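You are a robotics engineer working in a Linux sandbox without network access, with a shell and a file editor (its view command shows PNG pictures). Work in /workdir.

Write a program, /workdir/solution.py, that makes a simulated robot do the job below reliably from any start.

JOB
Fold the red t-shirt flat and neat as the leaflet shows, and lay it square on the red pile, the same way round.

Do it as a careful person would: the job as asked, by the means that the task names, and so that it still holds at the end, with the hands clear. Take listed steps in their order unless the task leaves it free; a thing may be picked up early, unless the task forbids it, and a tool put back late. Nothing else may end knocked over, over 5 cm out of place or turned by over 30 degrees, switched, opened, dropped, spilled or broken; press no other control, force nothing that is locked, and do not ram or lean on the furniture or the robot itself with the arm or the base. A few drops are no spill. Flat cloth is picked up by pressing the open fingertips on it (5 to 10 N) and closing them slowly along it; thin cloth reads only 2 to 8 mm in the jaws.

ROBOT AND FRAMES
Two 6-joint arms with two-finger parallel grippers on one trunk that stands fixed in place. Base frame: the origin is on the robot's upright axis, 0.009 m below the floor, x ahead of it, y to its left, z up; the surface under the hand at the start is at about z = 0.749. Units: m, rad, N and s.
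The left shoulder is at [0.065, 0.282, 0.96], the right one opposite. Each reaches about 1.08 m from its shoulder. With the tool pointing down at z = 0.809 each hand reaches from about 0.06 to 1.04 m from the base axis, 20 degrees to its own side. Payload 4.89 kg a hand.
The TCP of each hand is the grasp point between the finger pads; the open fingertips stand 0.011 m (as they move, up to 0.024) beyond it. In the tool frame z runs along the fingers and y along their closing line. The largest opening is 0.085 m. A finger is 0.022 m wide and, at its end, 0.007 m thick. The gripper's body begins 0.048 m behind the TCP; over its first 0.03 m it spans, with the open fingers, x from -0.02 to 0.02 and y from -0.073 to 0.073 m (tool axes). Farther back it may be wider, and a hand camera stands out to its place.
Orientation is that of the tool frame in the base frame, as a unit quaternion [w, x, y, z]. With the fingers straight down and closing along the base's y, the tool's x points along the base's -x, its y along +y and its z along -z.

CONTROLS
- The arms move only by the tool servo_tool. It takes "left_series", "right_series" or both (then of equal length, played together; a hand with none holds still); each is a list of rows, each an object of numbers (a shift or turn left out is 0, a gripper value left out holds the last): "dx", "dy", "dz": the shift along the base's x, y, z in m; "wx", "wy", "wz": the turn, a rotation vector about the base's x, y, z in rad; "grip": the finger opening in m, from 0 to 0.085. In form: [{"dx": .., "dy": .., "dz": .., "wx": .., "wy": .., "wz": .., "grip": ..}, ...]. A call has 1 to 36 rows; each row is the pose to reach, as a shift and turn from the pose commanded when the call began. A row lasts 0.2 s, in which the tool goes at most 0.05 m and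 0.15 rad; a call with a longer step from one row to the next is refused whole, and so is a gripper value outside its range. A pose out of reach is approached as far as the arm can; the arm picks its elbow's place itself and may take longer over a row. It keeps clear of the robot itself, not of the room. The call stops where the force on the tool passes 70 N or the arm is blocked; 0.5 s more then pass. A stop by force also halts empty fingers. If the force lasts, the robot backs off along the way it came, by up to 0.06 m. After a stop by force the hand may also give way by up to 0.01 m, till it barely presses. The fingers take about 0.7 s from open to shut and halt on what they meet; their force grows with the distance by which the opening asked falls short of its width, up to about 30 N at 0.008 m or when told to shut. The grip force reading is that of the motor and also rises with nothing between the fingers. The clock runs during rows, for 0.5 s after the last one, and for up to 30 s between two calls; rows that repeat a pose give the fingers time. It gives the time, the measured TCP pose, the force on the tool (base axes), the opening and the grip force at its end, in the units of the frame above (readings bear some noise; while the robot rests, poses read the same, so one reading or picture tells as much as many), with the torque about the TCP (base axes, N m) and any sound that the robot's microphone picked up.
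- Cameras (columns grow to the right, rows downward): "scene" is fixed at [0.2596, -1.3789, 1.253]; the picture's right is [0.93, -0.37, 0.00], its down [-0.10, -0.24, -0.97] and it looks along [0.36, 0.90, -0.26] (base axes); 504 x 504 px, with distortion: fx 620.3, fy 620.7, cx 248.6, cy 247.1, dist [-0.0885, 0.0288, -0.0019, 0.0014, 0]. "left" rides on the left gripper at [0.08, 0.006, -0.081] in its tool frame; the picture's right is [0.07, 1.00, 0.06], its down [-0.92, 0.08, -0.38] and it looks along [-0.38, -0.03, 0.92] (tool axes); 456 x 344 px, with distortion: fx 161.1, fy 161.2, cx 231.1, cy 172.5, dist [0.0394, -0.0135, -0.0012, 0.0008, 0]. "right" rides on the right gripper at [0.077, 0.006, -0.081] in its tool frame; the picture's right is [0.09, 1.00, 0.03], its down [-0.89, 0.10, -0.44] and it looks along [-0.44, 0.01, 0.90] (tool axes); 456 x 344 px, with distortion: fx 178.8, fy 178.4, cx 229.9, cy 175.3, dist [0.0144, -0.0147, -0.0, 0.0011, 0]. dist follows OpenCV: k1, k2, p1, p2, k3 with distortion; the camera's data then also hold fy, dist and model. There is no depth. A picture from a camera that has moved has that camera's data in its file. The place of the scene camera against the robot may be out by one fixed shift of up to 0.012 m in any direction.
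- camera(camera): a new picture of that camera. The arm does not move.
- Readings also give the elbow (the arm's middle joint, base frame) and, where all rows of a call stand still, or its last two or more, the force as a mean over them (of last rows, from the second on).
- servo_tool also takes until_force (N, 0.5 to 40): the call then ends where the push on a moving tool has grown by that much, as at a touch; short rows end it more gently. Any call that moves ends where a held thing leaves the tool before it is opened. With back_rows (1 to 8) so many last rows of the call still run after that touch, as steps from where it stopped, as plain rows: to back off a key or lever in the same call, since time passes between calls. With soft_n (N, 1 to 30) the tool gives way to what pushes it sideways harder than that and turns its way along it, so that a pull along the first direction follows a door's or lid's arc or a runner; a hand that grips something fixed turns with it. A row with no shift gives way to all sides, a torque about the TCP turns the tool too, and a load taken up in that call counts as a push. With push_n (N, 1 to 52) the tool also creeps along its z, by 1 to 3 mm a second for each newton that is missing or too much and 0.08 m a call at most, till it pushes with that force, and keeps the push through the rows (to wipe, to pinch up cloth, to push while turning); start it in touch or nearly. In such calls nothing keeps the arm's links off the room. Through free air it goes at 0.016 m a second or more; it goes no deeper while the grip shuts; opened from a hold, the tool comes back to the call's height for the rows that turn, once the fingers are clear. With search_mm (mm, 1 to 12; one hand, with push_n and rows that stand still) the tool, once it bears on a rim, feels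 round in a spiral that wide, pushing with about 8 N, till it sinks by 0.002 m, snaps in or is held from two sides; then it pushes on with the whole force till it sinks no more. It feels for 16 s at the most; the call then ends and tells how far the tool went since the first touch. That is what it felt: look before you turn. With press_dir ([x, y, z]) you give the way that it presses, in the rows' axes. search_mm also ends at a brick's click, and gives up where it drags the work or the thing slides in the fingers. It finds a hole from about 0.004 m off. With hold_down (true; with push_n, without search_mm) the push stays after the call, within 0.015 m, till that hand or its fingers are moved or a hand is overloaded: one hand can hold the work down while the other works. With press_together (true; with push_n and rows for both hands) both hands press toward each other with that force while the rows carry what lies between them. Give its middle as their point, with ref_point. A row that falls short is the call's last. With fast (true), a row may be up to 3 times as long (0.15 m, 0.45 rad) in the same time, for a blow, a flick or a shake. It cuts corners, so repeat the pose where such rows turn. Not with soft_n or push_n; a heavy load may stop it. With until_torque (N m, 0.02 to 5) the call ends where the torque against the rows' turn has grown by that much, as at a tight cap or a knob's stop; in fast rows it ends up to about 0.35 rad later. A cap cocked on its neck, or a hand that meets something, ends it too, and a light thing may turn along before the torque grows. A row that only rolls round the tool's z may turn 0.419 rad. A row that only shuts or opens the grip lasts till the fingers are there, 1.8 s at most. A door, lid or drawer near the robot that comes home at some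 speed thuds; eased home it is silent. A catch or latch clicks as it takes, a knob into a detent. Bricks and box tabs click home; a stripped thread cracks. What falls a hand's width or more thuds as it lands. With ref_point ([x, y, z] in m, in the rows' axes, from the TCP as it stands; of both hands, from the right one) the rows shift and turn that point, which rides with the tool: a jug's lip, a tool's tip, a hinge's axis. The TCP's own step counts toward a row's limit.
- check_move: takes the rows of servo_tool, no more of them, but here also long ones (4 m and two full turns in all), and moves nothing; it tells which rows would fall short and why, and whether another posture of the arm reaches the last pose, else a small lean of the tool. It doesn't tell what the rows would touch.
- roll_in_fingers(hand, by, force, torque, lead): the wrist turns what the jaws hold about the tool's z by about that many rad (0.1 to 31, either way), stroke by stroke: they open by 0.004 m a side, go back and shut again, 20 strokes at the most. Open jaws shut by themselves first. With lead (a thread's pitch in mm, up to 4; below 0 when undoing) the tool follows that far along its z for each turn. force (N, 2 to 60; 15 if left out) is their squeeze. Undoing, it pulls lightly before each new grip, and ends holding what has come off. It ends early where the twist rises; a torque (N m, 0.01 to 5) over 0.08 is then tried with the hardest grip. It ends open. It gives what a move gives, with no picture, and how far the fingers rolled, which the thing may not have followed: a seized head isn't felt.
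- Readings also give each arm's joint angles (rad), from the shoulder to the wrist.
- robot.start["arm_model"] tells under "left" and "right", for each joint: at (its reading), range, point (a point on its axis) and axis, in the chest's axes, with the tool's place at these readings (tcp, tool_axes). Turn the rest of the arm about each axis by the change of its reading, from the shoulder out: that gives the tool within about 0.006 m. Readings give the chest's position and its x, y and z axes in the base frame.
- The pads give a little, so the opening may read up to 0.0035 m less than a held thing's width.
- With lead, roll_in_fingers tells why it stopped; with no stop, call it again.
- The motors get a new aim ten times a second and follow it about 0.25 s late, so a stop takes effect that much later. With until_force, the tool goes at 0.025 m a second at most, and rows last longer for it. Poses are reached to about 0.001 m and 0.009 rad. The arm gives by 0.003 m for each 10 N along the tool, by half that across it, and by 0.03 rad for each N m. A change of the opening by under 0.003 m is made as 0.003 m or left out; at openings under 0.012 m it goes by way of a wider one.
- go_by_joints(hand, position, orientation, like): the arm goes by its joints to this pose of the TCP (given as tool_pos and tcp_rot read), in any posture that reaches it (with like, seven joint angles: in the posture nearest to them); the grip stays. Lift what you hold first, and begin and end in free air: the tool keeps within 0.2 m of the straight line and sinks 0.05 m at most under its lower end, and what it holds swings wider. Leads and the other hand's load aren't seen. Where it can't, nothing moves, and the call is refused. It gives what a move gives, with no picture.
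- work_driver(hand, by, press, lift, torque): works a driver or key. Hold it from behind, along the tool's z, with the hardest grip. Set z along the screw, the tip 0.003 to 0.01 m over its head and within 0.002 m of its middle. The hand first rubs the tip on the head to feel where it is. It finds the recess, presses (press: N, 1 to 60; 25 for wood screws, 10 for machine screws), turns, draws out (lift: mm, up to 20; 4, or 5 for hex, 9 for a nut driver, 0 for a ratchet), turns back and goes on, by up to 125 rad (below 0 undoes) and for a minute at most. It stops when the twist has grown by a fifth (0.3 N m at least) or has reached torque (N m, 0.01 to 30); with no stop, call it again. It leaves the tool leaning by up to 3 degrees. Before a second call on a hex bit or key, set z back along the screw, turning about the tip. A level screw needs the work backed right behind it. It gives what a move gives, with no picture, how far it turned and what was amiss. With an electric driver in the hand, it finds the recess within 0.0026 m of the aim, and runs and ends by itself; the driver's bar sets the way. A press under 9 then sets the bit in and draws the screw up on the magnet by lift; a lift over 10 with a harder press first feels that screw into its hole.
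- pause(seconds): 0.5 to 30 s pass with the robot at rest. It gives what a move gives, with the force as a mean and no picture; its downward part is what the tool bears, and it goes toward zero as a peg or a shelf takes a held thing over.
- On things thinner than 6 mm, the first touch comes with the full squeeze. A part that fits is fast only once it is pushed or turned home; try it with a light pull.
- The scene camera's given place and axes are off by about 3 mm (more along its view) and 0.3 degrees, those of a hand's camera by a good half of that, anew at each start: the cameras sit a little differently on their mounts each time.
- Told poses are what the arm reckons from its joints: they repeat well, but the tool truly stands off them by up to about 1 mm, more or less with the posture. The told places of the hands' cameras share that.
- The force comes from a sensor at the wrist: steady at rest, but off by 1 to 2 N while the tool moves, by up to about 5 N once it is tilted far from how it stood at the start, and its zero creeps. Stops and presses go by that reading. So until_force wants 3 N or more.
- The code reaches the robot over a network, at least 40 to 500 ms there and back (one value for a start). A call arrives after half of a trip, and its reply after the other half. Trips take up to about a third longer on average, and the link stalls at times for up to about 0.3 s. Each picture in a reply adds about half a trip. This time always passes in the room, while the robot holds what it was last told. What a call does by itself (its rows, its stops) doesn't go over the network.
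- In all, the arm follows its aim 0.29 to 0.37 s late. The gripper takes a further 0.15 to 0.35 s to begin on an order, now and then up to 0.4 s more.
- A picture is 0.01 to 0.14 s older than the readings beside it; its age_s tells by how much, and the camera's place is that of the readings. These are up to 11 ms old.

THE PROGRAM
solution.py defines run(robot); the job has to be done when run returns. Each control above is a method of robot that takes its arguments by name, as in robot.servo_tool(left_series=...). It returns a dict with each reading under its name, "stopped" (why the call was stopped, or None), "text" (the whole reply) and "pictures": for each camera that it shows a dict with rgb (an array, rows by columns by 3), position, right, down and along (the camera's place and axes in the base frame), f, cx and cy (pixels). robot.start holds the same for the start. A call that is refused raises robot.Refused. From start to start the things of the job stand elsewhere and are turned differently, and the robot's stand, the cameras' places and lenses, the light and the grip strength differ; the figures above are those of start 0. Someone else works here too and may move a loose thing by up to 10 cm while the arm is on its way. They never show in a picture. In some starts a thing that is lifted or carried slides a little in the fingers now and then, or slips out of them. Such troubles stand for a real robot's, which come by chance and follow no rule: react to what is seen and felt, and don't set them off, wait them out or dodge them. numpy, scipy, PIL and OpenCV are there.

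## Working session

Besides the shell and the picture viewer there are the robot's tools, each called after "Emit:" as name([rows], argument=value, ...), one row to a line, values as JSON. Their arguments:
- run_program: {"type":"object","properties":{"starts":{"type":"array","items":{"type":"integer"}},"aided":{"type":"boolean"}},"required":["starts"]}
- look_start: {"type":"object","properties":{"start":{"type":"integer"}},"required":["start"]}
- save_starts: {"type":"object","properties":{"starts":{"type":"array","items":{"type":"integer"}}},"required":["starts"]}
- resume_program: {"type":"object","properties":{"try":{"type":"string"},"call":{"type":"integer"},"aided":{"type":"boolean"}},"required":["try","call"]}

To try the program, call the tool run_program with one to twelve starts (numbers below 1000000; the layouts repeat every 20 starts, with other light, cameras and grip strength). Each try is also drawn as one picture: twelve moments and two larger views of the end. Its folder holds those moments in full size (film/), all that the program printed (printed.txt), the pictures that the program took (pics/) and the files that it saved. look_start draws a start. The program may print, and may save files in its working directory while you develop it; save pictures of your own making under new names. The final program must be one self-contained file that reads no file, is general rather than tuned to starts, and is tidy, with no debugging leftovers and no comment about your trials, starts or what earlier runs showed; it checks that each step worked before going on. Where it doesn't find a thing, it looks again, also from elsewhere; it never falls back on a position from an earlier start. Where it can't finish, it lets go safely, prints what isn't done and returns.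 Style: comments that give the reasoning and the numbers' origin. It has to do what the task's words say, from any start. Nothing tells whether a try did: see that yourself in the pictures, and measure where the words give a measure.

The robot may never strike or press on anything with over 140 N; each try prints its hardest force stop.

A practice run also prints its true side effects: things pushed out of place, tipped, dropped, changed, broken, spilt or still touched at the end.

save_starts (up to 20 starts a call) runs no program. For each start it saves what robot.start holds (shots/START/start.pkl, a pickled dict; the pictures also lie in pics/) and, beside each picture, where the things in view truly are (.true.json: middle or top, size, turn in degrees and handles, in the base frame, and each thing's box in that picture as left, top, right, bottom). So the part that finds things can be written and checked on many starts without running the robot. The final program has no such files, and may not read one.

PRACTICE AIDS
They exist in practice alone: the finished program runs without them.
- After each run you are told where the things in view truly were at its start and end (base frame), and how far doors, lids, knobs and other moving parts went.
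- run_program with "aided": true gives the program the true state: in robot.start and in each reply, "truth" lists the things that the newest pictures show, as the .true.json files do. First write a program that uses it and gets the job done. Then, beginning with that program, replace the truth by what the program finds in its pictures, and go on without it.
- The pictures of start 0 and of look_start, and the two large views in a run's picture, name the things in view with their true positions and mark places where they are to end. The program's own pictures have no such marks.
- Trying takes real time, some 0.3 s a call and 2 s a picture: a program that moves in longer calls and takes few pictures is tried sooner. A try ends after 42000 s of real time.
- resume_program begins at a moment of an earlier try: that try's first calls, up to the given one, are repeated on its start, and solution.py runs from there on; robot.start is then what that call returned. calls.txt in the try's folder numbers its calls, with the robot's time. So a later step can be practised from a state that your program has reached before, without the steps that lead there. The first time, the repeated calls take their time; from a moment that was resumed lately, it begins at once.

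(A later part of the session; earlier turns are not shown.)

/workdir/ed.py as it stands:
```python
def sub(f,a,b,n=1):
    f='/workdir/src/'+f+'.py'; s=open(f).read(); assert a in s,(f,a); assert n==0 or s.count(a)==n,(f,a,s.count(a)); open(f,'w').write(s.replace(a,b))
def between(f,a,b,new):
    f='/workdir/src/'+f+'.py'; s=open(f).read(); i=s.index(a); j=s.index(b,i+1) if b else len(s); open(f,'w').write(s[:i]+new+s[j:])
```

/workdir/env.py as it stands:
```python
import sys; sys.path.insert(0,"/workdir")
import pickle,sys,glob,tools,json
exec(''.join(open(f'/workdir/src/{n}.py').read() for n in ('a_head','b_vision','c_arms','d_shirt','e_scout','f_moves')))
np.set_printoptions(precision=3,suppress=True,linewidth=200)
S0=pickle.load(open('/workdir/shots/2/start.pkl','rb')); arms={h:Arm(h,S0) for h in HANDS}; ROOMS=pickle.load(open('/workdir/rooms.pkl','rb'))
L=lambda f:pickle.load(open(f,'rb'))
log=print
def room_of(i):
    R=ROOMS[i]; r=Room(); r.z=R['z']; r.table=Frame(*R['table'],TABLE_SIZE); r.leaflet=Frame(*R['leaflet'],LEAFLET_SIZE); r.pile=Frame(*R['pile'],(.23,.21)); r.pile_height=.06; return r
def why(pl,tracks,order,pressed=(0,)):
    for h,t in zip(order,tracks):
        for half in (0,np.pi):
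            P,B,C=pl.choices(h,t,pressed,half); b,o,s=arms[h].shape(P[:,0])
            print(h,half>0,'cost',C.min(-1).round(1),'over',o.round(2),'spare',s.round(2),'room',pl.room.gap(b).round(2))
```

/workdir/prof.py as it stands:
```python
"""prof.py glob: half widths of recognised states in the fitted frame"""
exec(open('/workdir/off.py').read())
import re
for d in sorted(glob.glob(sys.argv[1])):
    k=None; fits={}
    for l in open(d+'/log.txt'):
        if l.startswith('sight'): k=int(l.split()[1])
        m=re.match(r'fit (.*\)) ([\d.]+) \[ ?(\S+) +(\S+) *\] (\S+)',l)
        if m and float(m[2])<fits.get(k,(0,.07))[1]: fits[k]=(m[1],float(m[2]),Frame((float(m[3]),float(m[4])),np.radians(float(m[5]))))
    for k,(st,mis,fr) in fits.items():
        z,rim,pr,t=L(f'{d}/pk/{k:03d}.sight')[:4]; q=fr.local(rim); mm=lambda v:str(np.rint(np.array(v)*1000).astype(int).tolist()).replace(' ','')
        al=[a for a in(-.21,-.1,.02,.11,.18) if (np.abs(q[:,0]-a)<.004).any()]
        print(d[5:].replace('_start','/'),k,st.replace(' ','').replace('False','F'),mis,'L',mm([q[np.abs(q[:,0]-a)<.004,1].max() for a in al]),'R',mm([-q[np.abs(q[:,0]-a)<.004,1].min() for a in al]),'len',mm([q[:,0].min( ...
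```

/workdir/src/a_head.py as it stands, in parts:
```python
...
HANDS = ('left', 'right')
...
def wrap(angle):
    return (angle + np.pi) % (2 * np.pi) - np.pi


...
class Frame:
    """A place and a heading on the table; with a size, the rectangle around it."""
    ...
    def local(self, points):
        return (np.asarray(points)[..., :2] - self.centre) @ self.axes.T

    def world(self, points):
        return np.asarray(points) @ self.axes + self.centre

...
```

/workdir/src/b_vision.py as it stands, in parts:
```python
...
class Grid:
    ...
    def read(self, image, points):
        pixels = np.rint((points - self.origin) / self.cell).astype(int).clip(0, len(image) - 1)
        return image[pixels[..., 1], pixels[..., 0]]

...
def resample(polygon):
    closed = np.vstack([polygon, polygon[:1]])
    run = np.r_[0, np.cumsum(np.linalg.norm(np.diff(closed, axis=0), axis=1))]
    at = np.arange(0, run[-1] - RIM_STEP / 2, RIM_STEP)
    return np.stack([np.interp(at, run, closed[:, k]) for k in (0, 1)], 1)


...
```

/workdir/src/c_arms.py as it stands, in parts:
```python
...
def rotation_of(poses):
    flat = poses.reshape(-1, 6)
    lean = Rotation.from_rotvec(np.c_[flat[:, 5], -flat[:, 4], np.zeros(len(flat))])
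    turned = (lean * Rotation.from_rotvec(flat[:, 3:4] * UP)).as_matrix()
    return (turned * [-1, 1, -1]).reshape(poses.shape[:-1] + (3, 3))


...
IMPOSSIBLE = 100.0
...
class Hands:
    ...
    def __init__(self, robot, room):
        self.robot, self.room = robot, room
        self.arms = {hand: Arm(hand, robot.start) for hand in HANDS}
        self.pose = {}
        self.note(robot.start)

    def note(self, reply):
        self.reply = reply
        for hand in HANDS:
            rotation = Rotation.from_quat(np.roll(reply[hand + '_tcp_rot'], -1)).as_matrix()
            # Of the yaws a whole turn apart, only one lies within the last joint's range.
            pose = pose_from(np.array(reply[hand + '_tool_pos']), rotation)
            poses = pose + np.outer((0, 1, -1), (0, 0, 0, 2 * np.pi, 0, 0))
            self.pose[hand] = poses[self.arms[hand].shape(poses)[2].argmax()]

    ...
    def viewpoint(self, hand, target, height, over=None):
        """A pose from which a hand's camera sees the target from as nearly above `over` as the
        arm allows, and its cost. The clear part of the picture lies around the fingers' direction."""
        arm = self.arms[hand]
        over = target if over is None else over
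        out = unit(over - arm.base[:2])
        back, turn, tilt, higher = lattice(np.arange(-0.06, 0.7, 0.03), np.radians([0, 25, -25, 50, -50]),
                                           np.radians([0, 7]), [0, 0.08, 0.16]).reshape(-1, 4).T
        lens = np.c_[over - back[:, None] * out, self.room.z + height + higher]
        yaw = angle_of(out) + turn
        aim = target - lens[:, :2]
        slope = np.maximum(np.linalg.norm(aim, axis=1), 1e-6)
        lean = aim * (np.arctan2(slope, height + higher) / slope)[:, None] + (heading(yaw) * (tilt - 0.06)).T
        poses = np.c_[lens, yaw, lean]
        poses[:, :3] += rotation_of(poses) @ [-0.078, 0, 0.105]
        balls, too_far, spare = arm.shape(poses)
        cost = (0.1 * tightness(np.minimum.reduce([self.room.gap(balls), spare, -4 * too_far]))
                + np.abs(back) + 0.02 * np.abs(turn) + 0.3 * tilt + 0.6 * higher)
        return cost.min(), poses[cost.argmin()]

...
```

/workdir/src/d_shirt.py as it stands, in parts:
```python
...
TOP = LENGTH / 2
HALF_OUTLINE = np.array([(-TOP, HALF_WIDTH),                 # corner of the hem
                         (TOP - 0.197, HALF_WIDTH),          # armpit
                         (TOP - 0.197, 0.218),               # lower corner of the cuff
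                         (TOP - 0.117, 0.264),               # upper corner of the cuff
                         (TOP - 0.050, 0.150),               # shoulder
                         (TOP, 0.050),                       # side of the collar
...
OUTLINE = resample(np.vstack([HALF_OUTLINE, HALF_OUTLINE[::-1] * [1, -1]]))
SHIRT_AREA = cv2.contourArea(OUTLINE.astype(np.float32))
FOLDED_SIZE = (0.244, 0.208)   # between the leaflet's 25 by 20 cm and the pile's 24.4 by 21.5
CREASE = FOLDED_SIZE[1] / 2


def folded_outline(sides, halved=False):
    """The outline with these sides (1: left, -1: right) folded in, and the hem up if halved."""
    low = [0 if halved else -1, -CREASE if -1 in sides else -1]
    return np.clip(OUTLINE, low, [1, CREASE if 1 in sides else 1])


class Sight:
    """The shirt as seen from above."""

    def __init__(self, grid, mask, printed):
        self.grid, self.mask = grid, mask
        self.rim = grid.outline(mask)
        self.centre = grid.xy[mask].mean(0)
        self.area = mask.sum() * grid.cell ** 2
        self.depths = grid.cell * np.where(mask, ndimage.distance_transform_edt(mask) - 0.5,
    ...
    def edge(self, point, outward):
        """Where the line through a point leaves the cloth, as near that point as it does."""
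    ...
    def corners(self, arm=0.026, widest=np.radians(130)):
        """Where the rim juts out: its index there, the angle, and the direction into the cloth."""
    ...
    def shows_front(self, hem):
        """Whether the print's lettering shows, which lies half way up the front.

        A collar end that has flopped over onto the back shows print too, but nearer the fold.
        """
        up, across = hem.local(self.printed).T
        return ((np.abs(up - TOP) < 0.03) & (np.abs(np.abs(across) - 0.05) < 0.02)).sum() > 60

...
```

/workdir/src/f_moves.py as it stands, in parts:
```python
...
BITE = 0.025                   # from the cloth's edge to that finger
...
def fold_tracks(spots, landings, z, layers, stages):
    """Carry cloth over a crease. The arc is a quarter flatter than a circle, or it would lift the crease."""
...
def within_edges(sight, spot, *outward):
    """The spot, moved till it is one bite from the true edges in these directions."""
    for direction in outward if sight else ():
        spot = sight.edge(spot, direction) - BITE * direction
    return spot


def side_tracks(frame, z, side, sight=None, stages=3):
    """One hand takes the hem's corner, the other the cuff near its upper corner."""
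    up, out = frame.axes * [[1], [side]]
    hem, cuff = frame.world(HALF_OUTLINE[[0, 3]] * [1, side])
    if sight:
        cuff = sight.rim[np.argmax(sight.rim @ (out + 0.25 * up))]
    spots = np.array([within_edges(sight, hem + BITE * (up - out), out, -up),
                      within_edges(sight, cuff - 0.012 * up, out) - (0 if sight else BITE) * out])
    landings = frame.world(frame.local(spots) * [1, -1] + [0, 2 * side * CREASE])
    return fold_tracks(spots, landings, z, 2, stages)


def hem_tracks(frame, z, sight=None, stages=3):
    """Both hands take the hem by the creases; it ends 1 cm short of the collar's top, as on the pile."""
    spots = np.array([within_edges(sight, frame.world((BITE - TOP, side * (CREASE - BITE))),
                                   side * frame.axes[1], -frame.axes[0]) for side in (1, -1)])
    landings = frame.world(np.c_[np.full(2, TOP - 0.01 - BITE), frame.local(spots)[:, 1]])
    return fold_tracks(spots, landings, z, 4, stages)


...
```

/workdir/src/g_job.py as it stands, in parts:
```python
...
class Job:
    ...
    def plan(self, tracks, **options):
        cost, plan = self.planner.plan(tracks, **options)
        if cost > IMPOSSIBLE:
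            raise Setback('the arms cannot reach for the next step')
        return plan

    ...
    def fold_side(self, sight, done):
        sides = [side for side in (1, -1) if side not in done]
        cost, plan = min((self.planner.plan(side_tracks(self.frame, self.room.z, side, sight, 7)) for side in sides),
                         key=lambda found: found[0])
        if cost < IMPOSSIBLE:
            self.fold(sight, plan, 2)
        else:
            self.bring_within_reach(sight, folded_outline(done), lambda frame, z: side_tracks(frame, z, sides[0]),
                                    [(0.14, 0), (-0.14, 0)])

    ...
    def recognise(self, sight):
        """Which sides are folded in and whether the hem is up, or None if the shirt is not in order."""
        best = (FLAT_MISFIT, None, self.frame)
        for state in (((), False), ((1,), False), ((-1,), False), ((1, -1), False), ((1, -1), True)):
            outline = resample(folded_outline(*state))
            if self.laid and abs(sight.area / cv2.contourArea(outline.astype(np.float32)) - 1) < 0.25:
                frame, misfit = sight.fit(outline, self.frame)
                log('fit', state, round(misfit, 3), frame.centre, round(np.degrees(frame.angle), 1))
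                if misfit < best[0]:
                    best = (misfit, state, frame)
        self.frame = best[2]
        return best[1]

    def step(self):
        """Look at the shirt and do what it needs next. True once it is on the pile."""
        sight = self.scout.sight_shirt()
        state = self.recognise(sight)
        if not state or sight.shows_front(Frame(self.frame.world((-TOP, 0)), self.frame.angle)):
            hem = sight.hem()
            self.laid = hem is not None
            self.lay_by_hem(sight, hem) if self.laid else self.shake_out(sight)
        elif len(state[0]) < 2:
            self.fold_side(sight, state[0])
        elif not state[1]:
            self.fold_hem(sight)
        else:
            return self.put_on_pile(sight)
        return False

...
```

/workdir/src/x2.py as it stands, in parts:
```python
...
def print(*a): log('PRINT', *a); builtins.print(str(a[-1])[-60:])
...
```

```bash
cd /workdir && python3 prof.py 'runs/013_*' | cut -c1-260; python3 sights.py 7 0.33 0.0024 'runs/013_start22/pk/*.sight' 'runs/013_start122/pk/*.sight' 'runs/013_start24/pk/*.sight'; ls runs | tr '\n' ' '
```

```text
013/122 58 ((),F) 0.023 L [176,175,174,234,181] R [174,173,173,255,207] len [-237,244] own [[-231,178],[-233,-167],[146,-262],[148,243],[239,-4]] top 18
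013/122 75 ((),F) 0.028 L [168,169,169,235,180] R [170,168,169,240,198] len [-235,255] own [[-226,-162],[-232,165],[146,233],[147,-249],[248,7]] top 31
013/122 91 ((-1,),F) 0.023 L [170,170,169,234,180] R [98,103,102,100,103] len [-240,252] own [[-226,-27],[-231,167],[150,233],[137,32],[243,1]] top 30
013/122 107 ((1,-1),F) 0.024 L [101,103,103,103,107] R [97,105,104,103,106] len [-239,252] own [[-226,-27],[-227,43],[151,-25],[137,29],[244,-1]] top 29
013/122 123 ((1,-1),True) 0.013 L [101,106,108] R [104,104,106] len [-1,240] own [[219,-36],[223,46],[140,-26],[127,29],[233,-1]] top 41
013/22 56 ((),F) 0.032 L [155,159,164,252,193] R [172,172,170,236,189] len [-237,256] own [[-210,-163],[-230,152],[140,260],[163,-246],[248,5]] top 26
013/22 72 ((-1,),F) 0.028 L [172,171,172,255,200] R [78,83,90,97,104] len [-245,250] own [[-222,3],[-228,171],[144,263],[147,32],[242,1]] top 28
013/22 90 ((1,-1),F) 0.035 L [73,84,92,100,100] R [103,101,100,98,104] len [-242,251] own [[-217,-24],[-221,1],[145,-31],[147,33],[245,9]] top 44
013/22 104 ((1,-1),F) 0.033 L [77,89,97,101,103] R [103,101,99,99,102] len [-242,254] own [[-216,-20],[-222,3],[142,-37],[145,31],[242,6]] top 41
013/22 122 ((1,-1),True) 0.026 L [95,102,104] R [103,102,104] len [-1,247] own [[210,-40],[216,1],[138,-36],[142,31],[239,7]] top 45
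013/24 58 ((),F) 0.029 L [168,170,169,257,199] R [163,169,171,244,196] len [-236,253] own [[-227,-147],[-235,165],[132,260],[145,-251],[245,7]] top 25
013/24 76 ((-1,),F) 0.024 L [169,171,172,257,202] R [100,103,102,104,105] len [-242,248] own [[-225,-29],[-236,167],[134,262],[140,34],[241,3]] top 27
013/24 92 ((1,-1),F) 0.025 L [103,103,101,103,106] R [100,103,104,103,104] len [-237,249] own [[-220,-32],[-228,46],[136,-32],[143,36],[243,8]] top 34
013/24 109 ((1,-1),True) 0.02 L [103,108,110] R [107,105,113] len [-2,244] own [[216,-36],[225,53],[130,-29],[136,39],[237,10]] top 38
013/36 58 ((),F) 0.037 L [169,170,171,229,168] R [175,171,171,236,176] len [-235,260] own [[-232,-172],[-230,166],[163,211],[146,-244],[246,1]] top 31
013/36 74 ((-1,),F) 0.035 L [167,170,171,228,170] R [96,101,102,102,105] len [-238,258] own [[-226,-21],[-232,166],[163,218],[135,29],[244,6]] top 30
002_start0 003_start1 003_start10 003_start12 003_start13 003_start16 003_start18 003_start19 003_start2 003_start4 003_start6 003_start7 003_start8 008_start102 008_start2 008_start222 008_start42 008_start62 008_start82 009_start62 010_start82 011_start1 011_start10 011_start19 011_start2 011_start4 011_start7 012_start1 012_start2 012_start8 013_start122 013_start22 013_start24 013_start28 013_start32 013_start36 014_start1 014_start2 015_start1 015_start13 015_start19 015_start4 015_start6 015_start8 016_start122 017_start122 018_start122 019_start122 020_start122 021_start122 022_start122 023_start122 024_start122 
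```

View /workdir/v/a.png

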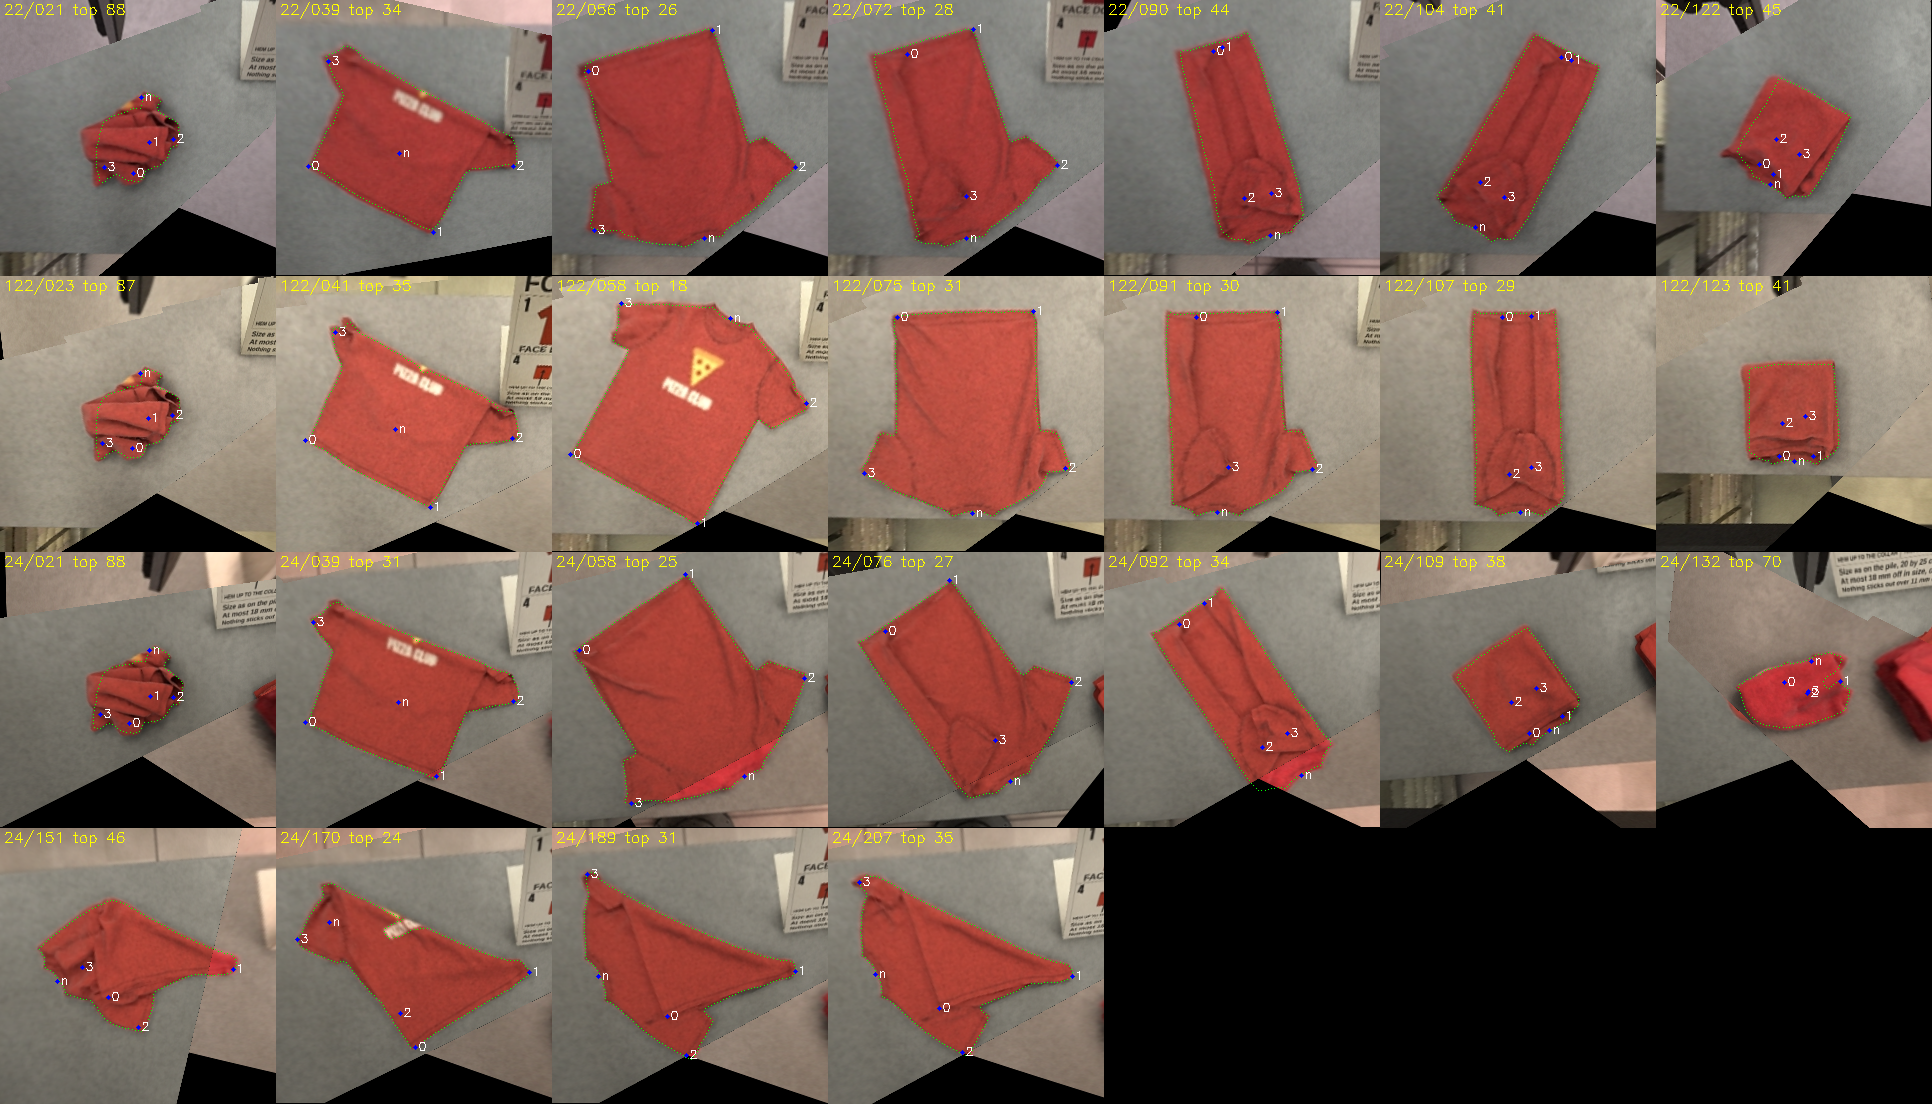

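```bash
cd /workdir && ls runs/02[0-4]_start122/*.mvs; python3 - <<'E'
import pickle,numpy as np
for f in ('runs/024_start122/end.mvs','runs/024_start122/pat.mvs'):
    p,c,z,t=pickle.load(open(f,'rb')); print(c,z)
    for x in t: print('  ',{k:v for k,v in x.items() if k not in('box',)})
E
```

```text
runs/020_start122/end.mvs
runs/020_start122/pat.mvs
runs/021_start122/end.mvs
runs/022_start122/end.mvs
runs/023_start122/end.mvs
runs/024_start122/end.mvs
runs/024_start122/pat.mvs
[ 0.49814379 -0.54907435] 0.7957000000000001
   {'name': 'red t-shirt', 'centre': [0.432, -0.518, 0.799], 'corners': [[0.33, -0.604, 0.756], [0.512, -0.645, 0.804], [0.552, -0.423, 0.793], [0.37, -0.405, 0.755]], 'top_z': 0.832, 'own_corners': [[0.541, -0.48, 0.799], [0.507, -0.61, 0.8], [0.482, -0.512, 0.802], [0.468, -0.547, 0.81]], 'lies_open': 0.27, 'neck': [0.558, -0.532, 0.799]}
   {'name': 'folded red t-shirt', 'centre': [0.499, -0.547, 0.787], 'size': [0.215, 0.244, 0.021], 'yaw': -99.0, 'tilt': 0, 'foot_top_z': [0.776, 0.797]}
   {'name': 'folded red t-shirt', 'centre': [0.501, -0.56, 0.766], 'size': [0.215, 0.244, 0.021], 'yaw': -98.0, 'tilt': 0, 'foot_top_z': [0.754, 0.778]}
   {'name': 'folded red t-shirt', 'centre': [0.507, -0.556, 0.745], 'size': [0.215, 0.244, 0.021], 'yaw': -100.0, 'tilt': 0, 'foot_top_z': [0.733, 0.757]}
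   {'name': 'shirt leaflet', 'centre': [0.795, -0.409, 0.868], 'size': [0.42, 0.193, 0.265], 'yaw': -91.0, 'tilt': 0, 'foot_top_z': [0.735, 1.0]}
[ 0.49814379 -0.54907435] 0.7957000000000001
   {'name': 'red t-shirt', 'centre': [0.451, -0.532, 0.801], 'corners': [[0.349, -0.62, 0.77], [0.555, -0.642, 0.812], [0.569, -0.437, 0.791], [0.376, -0.418, 0.781]], 'top_z': 0.832, 'own_corners': [[0.554, -0.488, 0.799], [0.526, -0.62, 0.8], [0.496, -0.525, 0.802], [0.489, -0.559, 0.807]], 'lies_open': 0.27, 'neck': [0.575, -0.546, 0.799]}
   {'name': 'folded red t-shirt', 'centre': [0.512, -0.556, 0.787], 'size': [0.215, 0.244, 0.021], 'yaw': -98.0, 'tilt': 0, 'foot_top_z': [0.776, 0.797]}
   {'name': 'folded red t-shirt', 'centre': [0.514, -0.567, 0.766], 'size': [0.215, 0.244, 0.021], 'yaw': -96.0, 'tilt': 0, 'foot_top_z': [0.754, 0.778]}
   {'name': 'folded red t-shirt', 'centre': [0.52, -0.564, 0.745], 'size': [0.215, 0.244, 0.021], 'yaw': -99.0, 'tilt': 0, 'foot_top_z': [0.733, 0.757]}
   {'name': 'shirt leaflet', 'centre': [0.795, -0.409, 0.868], 'size': [0.42, 0.193, 0.265], 'yaw': -91.0, 'tilt': 0, 'foot_top_z': [0.735, 1.0]}
```

```bash
cd /workdir && python3 mvs.py runs/020_start122/end.mvs:0.499,-0.547,-9 runs/020_start122/pat.mvs && python3 - <<'E'
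import cv2,pickle
a=cv2.imread('/workdir/v/a.png'); cv2.imwrite('/workdir/v/a.png',cv2.resize(a,None,fx=1.5,fy=1.5))
for f in ('end','pat'):
    p,c,z,t=pickle.load(open(f'/workdir/runs/020_start122/{f}.mvs','rb')); print(t[0])
E
```

```text
runs/020_start122/end.mvs height pct 5/50/90/99 [10. 27. 34. 40.] 42 [[-118, -103], [107, -105], [100, 101], [-114, 91]]
runs/020_start122/pat.mvs height pct 5/50/90/99 [15. 25. 36. 40.] 42 [[-112, -95], [113, -105], [114, 96], [-92, 101]]
{'name': 'red t-shirt', 'centre': [0.488, -0.55, 0.811], 'corners': [[0.366, -0.63, 0.822], [0.588, -0.667, 0.803], [0.614, -0.463, 0.801], [0.401, -0.439, 0.818]], 'top_z': 0.838, 'own_corners': [[0.598, -0.517, 0.801], [0.569, -0.636, 0.805], [0.548, -0.545, 0.808], [0.523, -0.579, 0.806]], 'lies_open': 0.29, 'neck': [0.62, -0.567, 0.798]}
{'name': 'red t-shirt', 'centre': [0.499, -0.549, 0.81], 'corners': [[0.374, -0.623, 0.822], [0.594, -0.668, 0.804], [0.627, -0.47, 0.793], [0.424, -0.433, 0.824]], 'top_z': 0.838, 'own_corners': [[0.616, -0.518, 0.801], [0.572, -0.637, 0.804], [0.555, -0.546, 0.802], [0.529, -0.579, 0.805]], 'lies_open': 0.29, 'neck': [0.628, -0.574, 0.783]}
```

View /workdir/v/a.png

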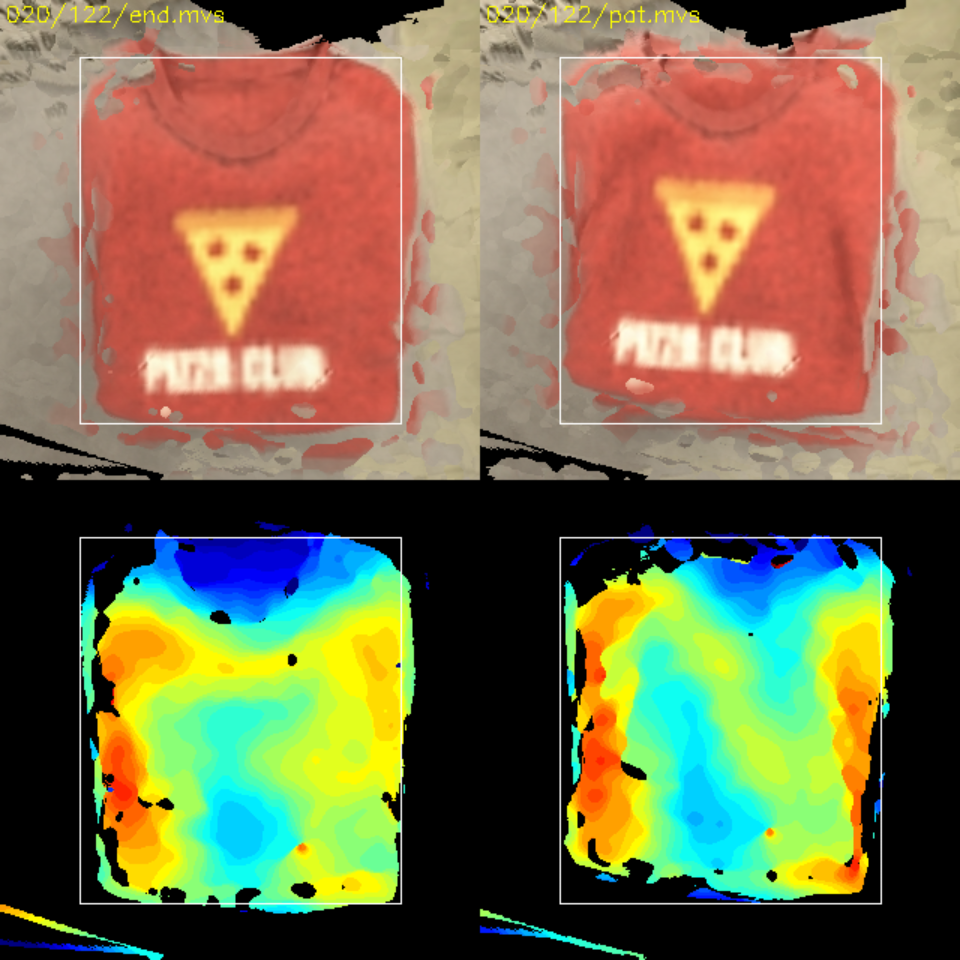

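```bash
cd /workdir && cp -r src src_bak1 && python3 - <<'E'
from ed import *
sub('d_shirt','''FOLDED_SIZE = (0.244, 0.208)   # between the leaflet's 25 by 20 cm and the pile's 24.4 by 21.5
''','''FOLDED_SIZE = (0.244, 0.2)     # half the length, and the leaflet's width
''')
between('d_shirt','def folded_outline','class Sight','''def folded_outline(sides, halved=False):
    """The outline with these sides (1: left, -1: right) folded in, and the hem up if halved."""
    if halved:
        return resample(Frame((TOP / 2, 0), 0, FOLDED_SIZE).corners())
    return resample(np.clip(OUTLINE, [-1, -CREASE if -1 in sides else -1], [1, CREASE if 1 in sides else 1]))


''')
between('f_moves','def side_tracks','def hem_tracks','''def side_tracks(frame, z, side, sight=None, stages=3, second=False):
    """One hand takes the hem's corner, the other the cuff near its upper corner.

    The second crease is measured from where the first truly lies, so that they run parallel.
    """
    up, out = frame.axes * [[1], [side]]
    hem, cuff = frame.world(HALF_OUTLINE[[0, 3]] * [1, side])
    if sight:
        cuff = sight.rim[np.argmax(sight.rim @ (out + 0.25 * up))]
    spots = np.array([within_edges(sight, hem + BITE * (up - out), out, -up),
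                      within_edges(sight, cuff - 0.012 * up, out) - (0 if sight else BITE) * out])
    opposite = frame.world(frame.local(spots) * [1, 0] - [0, side * CREASE])
    if second:
        opposite = np.array([sight.edge(point, -out) for point in opposite])
    return fold_tracks(spots, 2 * (opposite + FOLDED_SIZE[1] * out) - spots, z, 2, stages)


''')
sub('f_moves','it ends 1 cm short of the collar\'s top, as on the pile."""','''it ends just past the collar's top, as the front half
    gains 1 cm when the shirt is turned over."""''')
sub('f_moves','TOP - 0.01 - BITE','TOP + 0.008 - BITE')
sub('g_job','resample(folded_outline(*state))','folded_outline(*state)')
sub('g_job','side, sight, 7)) for side in sides),\n                   key','side, sight, 7, bool(done)))\n                          for side in sides), key')
sub('g_job','if not state or sight.shows_front(Frame(self.frame.world((-TOP, 0)), self.frame.angle)):','if not state or not state[1] and sight.shows_front(Frame(self.frame.world((-TOP, 0)), self.frame.angle)):')
# viewpoint from the camera's data
sub('c_arms','''        self.note(robot.start)

''','''        self.note(robot.start)
        # A picture is clear from its top edge to the fingertips, 30 degrees ahead of the tool's
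        # axis. This is how far ahead of that axis the middle of the clear part lies.
        self.squint = {}
        for hand, camera in robot.start['pictures'].items():
            if hand in HANDS:
                pitch = np.arcsin(-rotation_of(self.pose[hand])[:, 0] @ camera['along'])
                self.squint[hand] = (np.radians(30) + pitch - np.arctan2(camera['cy'], camera['f'])) / 2

''')
sub('c_arms','(tilt - 0.06)','(tilt - self.squint[hand])')
sub('c_arms','''arm allows, and its cost. The clear part of the picture lies around the fingers' direction."""''','''arm allows, and its cost."""''')
E
grep -n "def tips" -A14 src/g_job.py | head -5; python3 - <<'E'
import pickle,numpy as np
T=pickle.load(open('/workdir/truths.pkl','rb'))
print(type(T), list(T)[:5]); k=list(T)[0]; print(T[k])
E
```

```text
116:    def tips(self, sight):
117-        """Pairs of places to take a crumpled shirt by, best first: sharp corners far apart.
118-
119-        A corner beside the print is part of the chest, not of a cuff or the hem.
120-        """
<class 'dict'> [0, 1, 2, 3, 4]
{'red t-shirt': [{'name': 'red t-shirt', 'centre': [0.692, 0.063, 0.779], 'corners': [[0.625, 0.178, 0.764], [0.657, -0.037, 0.762], [0.793, 0.0, 0.755], [0.717, 0.16, 0.758]], 'top_z': 0.837, 'own_corners': [[0.622, 0.102, 0.75], [0.674, 0.038, 0.753], [0.66, -0.017, 0.75], [0.66, 0.163, 0.75]], 'lies_open': 0.18, 'neck': [0.782, 0.015, 0.758], 'box': [158, 254, 244, 305]}, {'name': 'red t-shirt', 'centre': [0.692, 0.063, 0.779], 'corners': [[0.625, 0.178, 0.764], [0.657, -0.037, 0.762], [0.793, 0.0, 0.755], [0.717, 0.16, 0.758]], 'top_z': 0.837, 'own_corners': [[0.622, 0.102, 0.75], [0.674, 0.038, 0.753], [0.66, -0.017, 0.75], [0.66, 0.163, 0.75]], 'lies_open': 0.18, 'neck': [0.782, 0.015, 0.758], 'box':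 [262, 160, 363, 226]}, {'name': 'red t-shirt', 'centre': [0.692, 0.063, 0.779], 'corners': [[0.625, 0.178, 0.764], [0.657, -0.037, 0.762], [0.793, 0.0, 0.755], [0.717, 0.16, 0.758]], 'top_z': 0.837, 'own_corners': [[0.622, 0.102, 0.75], [0.674, 0.038, 0.753], [0.66, -0.017, 0.75], [0.66, 0.163, 0.75]], 'lies_open': 0.18, 'neck': [0.782, 0.015, 0.758], 'box': [72, 107, 184, 184]}], 'folded red t-shirt': [{'name': 'folded red t-shirt', 'centre': [0.683, -0.454, 0.801], 'size': [0.215, 0.244, 0.021], 'yaw': -109.0, 'tilt': 0, 'foot_top_z': [0.79, 0.811], 'box': [212, 326, 351, 383]}, {'name': 'folded red t-shirt', 'centre': [0.683, -0.454, 0.801], 'size': [0.215, 0.244, 0.021], 'yaw': -109.0, 'tilt': 0, 'foot_top_z': [0.79, 0.811], 'box': [39, 116, 138, 220]}, {'name': 'folded red t-shirt', 'centre': [0.683, -0.454, 0.801], 'size': [0.215, 0.244, 0.021], 'yaw': -109.0, 'tilt': 0, 'foot_top_z': [0.79, 0.811]}]}Traceback (most recent call last):
  File "<stdin>", line 35, in <module>
  File "/workdir/ed.py", line 2, in sub
    f='/workdir/src/'+f+'.py'; s=open(f).read(); assert a in s,(f,a); assert n==0 or s.count(a)==n,(f,a,s.count(a)); open(f,'w').write(s.replace(a,b))
                                                        ^^^^^^
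AssertionError: ('/workdir/src/g_job.py', 'side, sight, 7)) for side in sides),\n                   key')
```

```bash
cd /workdir && python3 - <<'E'
from ed import *
between('g_job','        cost, plan = min((self.planner.plan(side_tracks','        if cost < IMPOSSIBLE:','''        cost, plan = min((self.planner.plan(side_tracks(self.frame, self.room.z, side, sight, 7, bool(done)))
                          for side in sides), key=lambda found: found[0])
''')
sub('g_job','if not state or sight.shows_front(Frame(self.frame.world((-TOP, 0)), self.frame.angle)):','if not state or not state[1] and sight.shows_front(Frame(self.frame.world((-TOP, 0)), self.frame.angle)):')
# viewpoint from the camera's data
sub('c_arms','''        self.note(robot.start)

''','''        self.note(robot.start)
        # A picture is clear from its top edge to the fingertips, 30 degrees ahead of the tool's
        # axis. This is how far ahead of that axis the middle of the clear part lies.
        self.squint = {}
        for hand in HANDS:
            camera = robot.start['pictures'][hand]
            pitch = np.arcsin(-rotation_of(self.pose[hand])[:, 0] @ camera['along'])
            self.squint[hand] = (np.radians(30) + pitch - np.arctan2(camera['cy'], camera['f'])) / 2

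''')
sub('c_arms','(tilt - 0.06)','(tilt - self.squint[hand])')
sub('c_arms','''arm allows, and its cost. The clear part of the picture lies around the fingers' direction."""''','''arm allows, and its cost."""''')
import pickle,numpy as np
T=pickle.load(open('/workdir/truths.pkl','rb'))
for k in list(T)[:44]:
    t=T[k].get('red t-shirt')
    if not t: print(k,'none'); continue
    t=t[0]; c=np.array(t['own_corners']+[t['neck']])[:,:2]
    d=lambda a,b:int(round(1000*np.linalg.norm(c[a]-c[b])))
    v=c[2]-c[3]
    print(k,d(0,1),d(2,3),d(0,4),d(1,2),t['lies_open'],t['centre'][:2],round(np.degrees(np.arctan2(v[1],v[0]))),end=' | ')
E
```

```text
0 82 180 182 57 0.18 [0.692, 0.063] -90 | 1 82 180 182 57 0.18 [0.685, -0.056] -77 | 2 83 180 182 57 0.18 [0.557, 0.053] -68 | 3 82 180 182 57 0.18 [0.663, 0.012] -87 | 4 82 180 182 57 0.17 [0.583, -0.032] -77 | 5 83 180 183 57 0.18 [0.678, 0.024] -77 | 6 84 181 183 57 0.18 [0.746, 0.104] -102 | 7 82 180 183 58 0.18 [0.853, -0.213] -127 | 8 83 180 183 57 0.18 [0.624, 0.07] -54 | 9 83 180 183 57 0.18 [0.675, -0.092] -96 | 10 83 180 183 57 0.18 [0.592, 0.119] -75 | 11 83 180 183 57 0.18 [0.734, -0.042] -87 | 12 83 179 183 57 0.18 [0.638, -0.065] -75 | 13 83 181 183 57 0.17 [0.687, 0.023] -95 | 14 83 180 183 57 0.18 [0.685, 0.025] -52 | 15 82 179 182 57 0.18 [0.64, 0.009] -71 | 16 83 180 183 57 0.18 [0.644, -0.017] -70 | 17 82 180 183 58 0.18 [0.586, 0.015] -84 | 18 83 180 183 57 0.18 [0.912, -0.069] -126 | 19 82 180 183 58 0.18 [0.982, 0.034] -104 | 22 83 180 183 57 0.18 [0.608, 0.152] -68 | 27 83 180 183 57 0.18 [0.853, -0.213] -127 | 38 83 180 182 57 0.18 [0.919, -0.062] -81 | 39 82 179 183 57 0.18 [0.674, -0.035] -104 | 42 83 180 182 57 0.18 [0.557, 0.053] -68 | 62 83 180 182 57 0.18 [0.557, 0.053] -68 | 82 83 180 182 57 0.18 [0.557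, 0.053] -68 | 102 83 180 182 57 0.18 [0.557, 0.053] -68 | 200 82 180 182 57 0.18 [0.692, 0.063] -90 | 201 83 180 182 57 0.18 [0.964, 0.011] 103 | 202 83 180 183 57 0.18 [0.608, 0.152] -68 | 203 82 180 182 57 0.18 [0.663, 0.012] -87 | 204 82 180 182 57 0.17 [0.583, -0.032] -77 | 205 83 180 183 57 0.18 [0.678, 0.024] -77 | 206 83 181 182 57 0.18 [0.69, -0.044] -102 | 207 83 181 183 57 0.18 [0.917, -0.137] -127 | 208 83 180 183 57 0.18 [0.624, 0.07] -54 | 209 83 180 183 57 0.18 [0.675, -0.092] -96 | 210 83 180 183 57 0.18 [0.592, 0.119] -75 | 211 82 180 183 57 0.18 [0.634, -0.038] -87 | 212 83 179 183 57 0.18 [0.638, -0.065] -75 | 213 83 181 183 57 0.17 [0.687, 0.023] -95 | 214 83 180 183 57 0.18 [0.685, 0.025] -52 | 215 82 179 182 57 0.18 [0.64, 0.009] -71 | 
```

```bash
cd /workdir && cat t_feas.py | cut -c1-240; python3 - <<'E'
exec(open('/workdir/env.py').read())
for k,R in ROOMS.items():
    t=Frame(*R['table']); f=lambda a:round(np.degrees(wrap(a-t.angle)))
    print(k,np.round(R['table'][0],2),round(np.degrees(t.angle)),'pile',t.local(R['pile'][0]),f(R['pile'][1]),'leaf',t.local(R['leaflet'][0]),f(R['leaflet'][1]),'heap',t.local(R['heap'][0]))
E
```

```text
import pickle,time,sys
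exec(''.join(open(f'src/{n}.py').read() for n in ('a_head','b_vision','c_arms')))
R=pickle.load(open('rooms.pkl','rb')); st=pickle.load(open('shots/2/start.pkl','rb'))
arms={h:Arm(h,st) for h in HANDS}
L=.495;W=.1725;F=.103
half=np.array([[-L/2,W],[L/2-.16,W],[L/2-.19,.225],[L/2-.10,.272],[L/2-.025,.15],[L/2,.06]])
T=np.vstack([half,half[::-1]*[1,-1]])
def mk(r):
    room=Room(); room.z=r['z']; room.table=Frame(*r['table'],TABLE_SIZE); room.leaflet=Frame(*r['leaflet'],LEAFLET_SIZE); room.pile=Frame(*r['pile'],(.26,.23)); return room
def moves(f,z):
    a,b=f.axes
    P=lambda p,h,c,l=(0,0):pose_at(f.world(p),z+h,c,l)
    M={}
    for s in (1,-1):
        M[s]=([[P((x,s*u),0,b),P((x,s*F),.75*(u-F),b),P((x,s*(2*F-u)),.015,b)] for x,u in ((-L/2+.02,W-.005),(L/2-.115,.255))],(0,))
    M['hem']=([[P((-L/2,u),0,a),P((0,u),.2,a),P((L/2-.015,u),.02,a)] for u in (.075,-.075)],(0,))
    M['lay']=([[P((L/2,u),L+.02,b),P((0,u),L/2,b),P((-L/2,u),.02,b)] for u in (W,-W)],())
    return M
for i,r in R.items():
    room=mk(r); pl=Planner(arms,room); t0=time.time(); out=[]
    for ang in range(0,360,30):
        C=room.table.world(lattice(np.arange(-.16,.1,.03),np.arange(-.1,.4,.03)).reshape(-1,2))
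        fs=[Frame(c,np.radians(ang)) for c in C]
        fs=[f for f in fs if room.free(f.world(resample(T)[::20])).min()>0.015]
        if not fs: out.append('  --      '); continue
        Ms=[moves(f,room.z) for f in fs]
        rough=sum(pl.rough_cost(np.array([m[k][0] for m in Ms]),Ms[0][k][1]) for k in Ms[0])
        best=None
        for j in np.argsort(rough)[:7]:
            c=[pl.plan(t,p)[0] for t,p in Ms[j].values()]
            if best is None or sum(c)<sum(best[0]): best=(c,fs[j].centre)
        out.append(''.join('X' if c>100 else str(min(9,int(c))) for c in best[0])+f'{best[1][1]:+.2f} ')
    print(f'{i:2}',*out,round(time.time()-t0),flush=True)
1 [ 0.79 -0.13] -2 pile [-0.169 -0.309] 11 leaf [ 0.17  -0.279] 12 heap [-0.11  0.07]
2 [ 0.62 -0.11] -1 pile [-0.108 -0.445] 0 leaf [ 0.176 -0.293] 0 heap [-0.07   0.165]
4 [ 0.61 -0.09] 5 pile [-0.117 -0.345] 25 leaf [ 0.221 -0.346] 2 heap [-0.02  0.06]
6 [0.82 0.04] -2 pile [-0.152 -0.364] -11 leaf [ 0.155 -0.381] 2 heap [-0.075  0.06 ]
7 [ 0.8  -0.38] -40 pile [-0.084 -0.321] 16 leaf [ 0.225 -0.352] 2 heap [-0.065  0.165]
8 [ 0.68 -0.06] 1 pile [-0.058 -0.392] 17 leaf [ 0.226 -0.248] -2 heap [-0.055  0.13 ]
10 [0.65 0.03] -4 pile [-0.116 -0.269] -27 leaf [ 0.196 -0.293] 2 heap [-0.06  0.08]
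12 [ 0.64 -0.22] -6 pile [-0.141 -0.352] -3 leaf [ 0.198 -0.357] 7 heap [-0.015  0.15 ]
13 [ 0.79 -0.09] -3 pile [-0.17  -0.373] 0 leaf [ 0.213 -0.329] 1 heap [-0.11  0.11]
16 [ 0.7  -0.07] 6 pile [-0.145 -0.42 ] 9 leaf [ 0.171 -0.317] 2 heap [-0.045  0.06 ]
18 [ 0.9  -0.15] -47 pile [-0.166 -0.422] -4 leaf [ 0.164 -0.368] 0 heap [-0.05  0.06]
19 [ 1.05 -0.13] -6 pile [-0.113 -0.398] 20 leaf [ 0.195 -0.342] 1 heap [-0.08  0.16]
122 [ 0.62 -0.12] -1 pile [-0.112 -0.428] -8 leaf [ 0.17  -0.282] -2 heap [-0.067  0.175]
24 [ 0.61 -0.08] 5 pile [-0.118 -0.353] 24 leaf [ 0.225 -0.351] 2 heap [-0.025  0.055]
22 [ 0.68 -0.02] -1 pile [-0.119 -0.429] -8 leaf [ 0.16  -0.262] -2 heap [-0.075  0.17 ]
28 [ 0.88 -0.05] 1 pile [-0.053 -0.397] 18 leaf [ 0.237 -0.253] -1 heap [-0.06   0.125]
32 [ 0.65 -0.22] -6 pile [-0.148 -0.356] -2 leaf [ 0.188 -0.352] 6 heap [-0.025  0.15 ]
36 [ 0.7  -0.09] 6 pile [-0.145 -0.407] 10 leaf [ 0.165 -0.316] 4 heap [-0.05   0.075]
```

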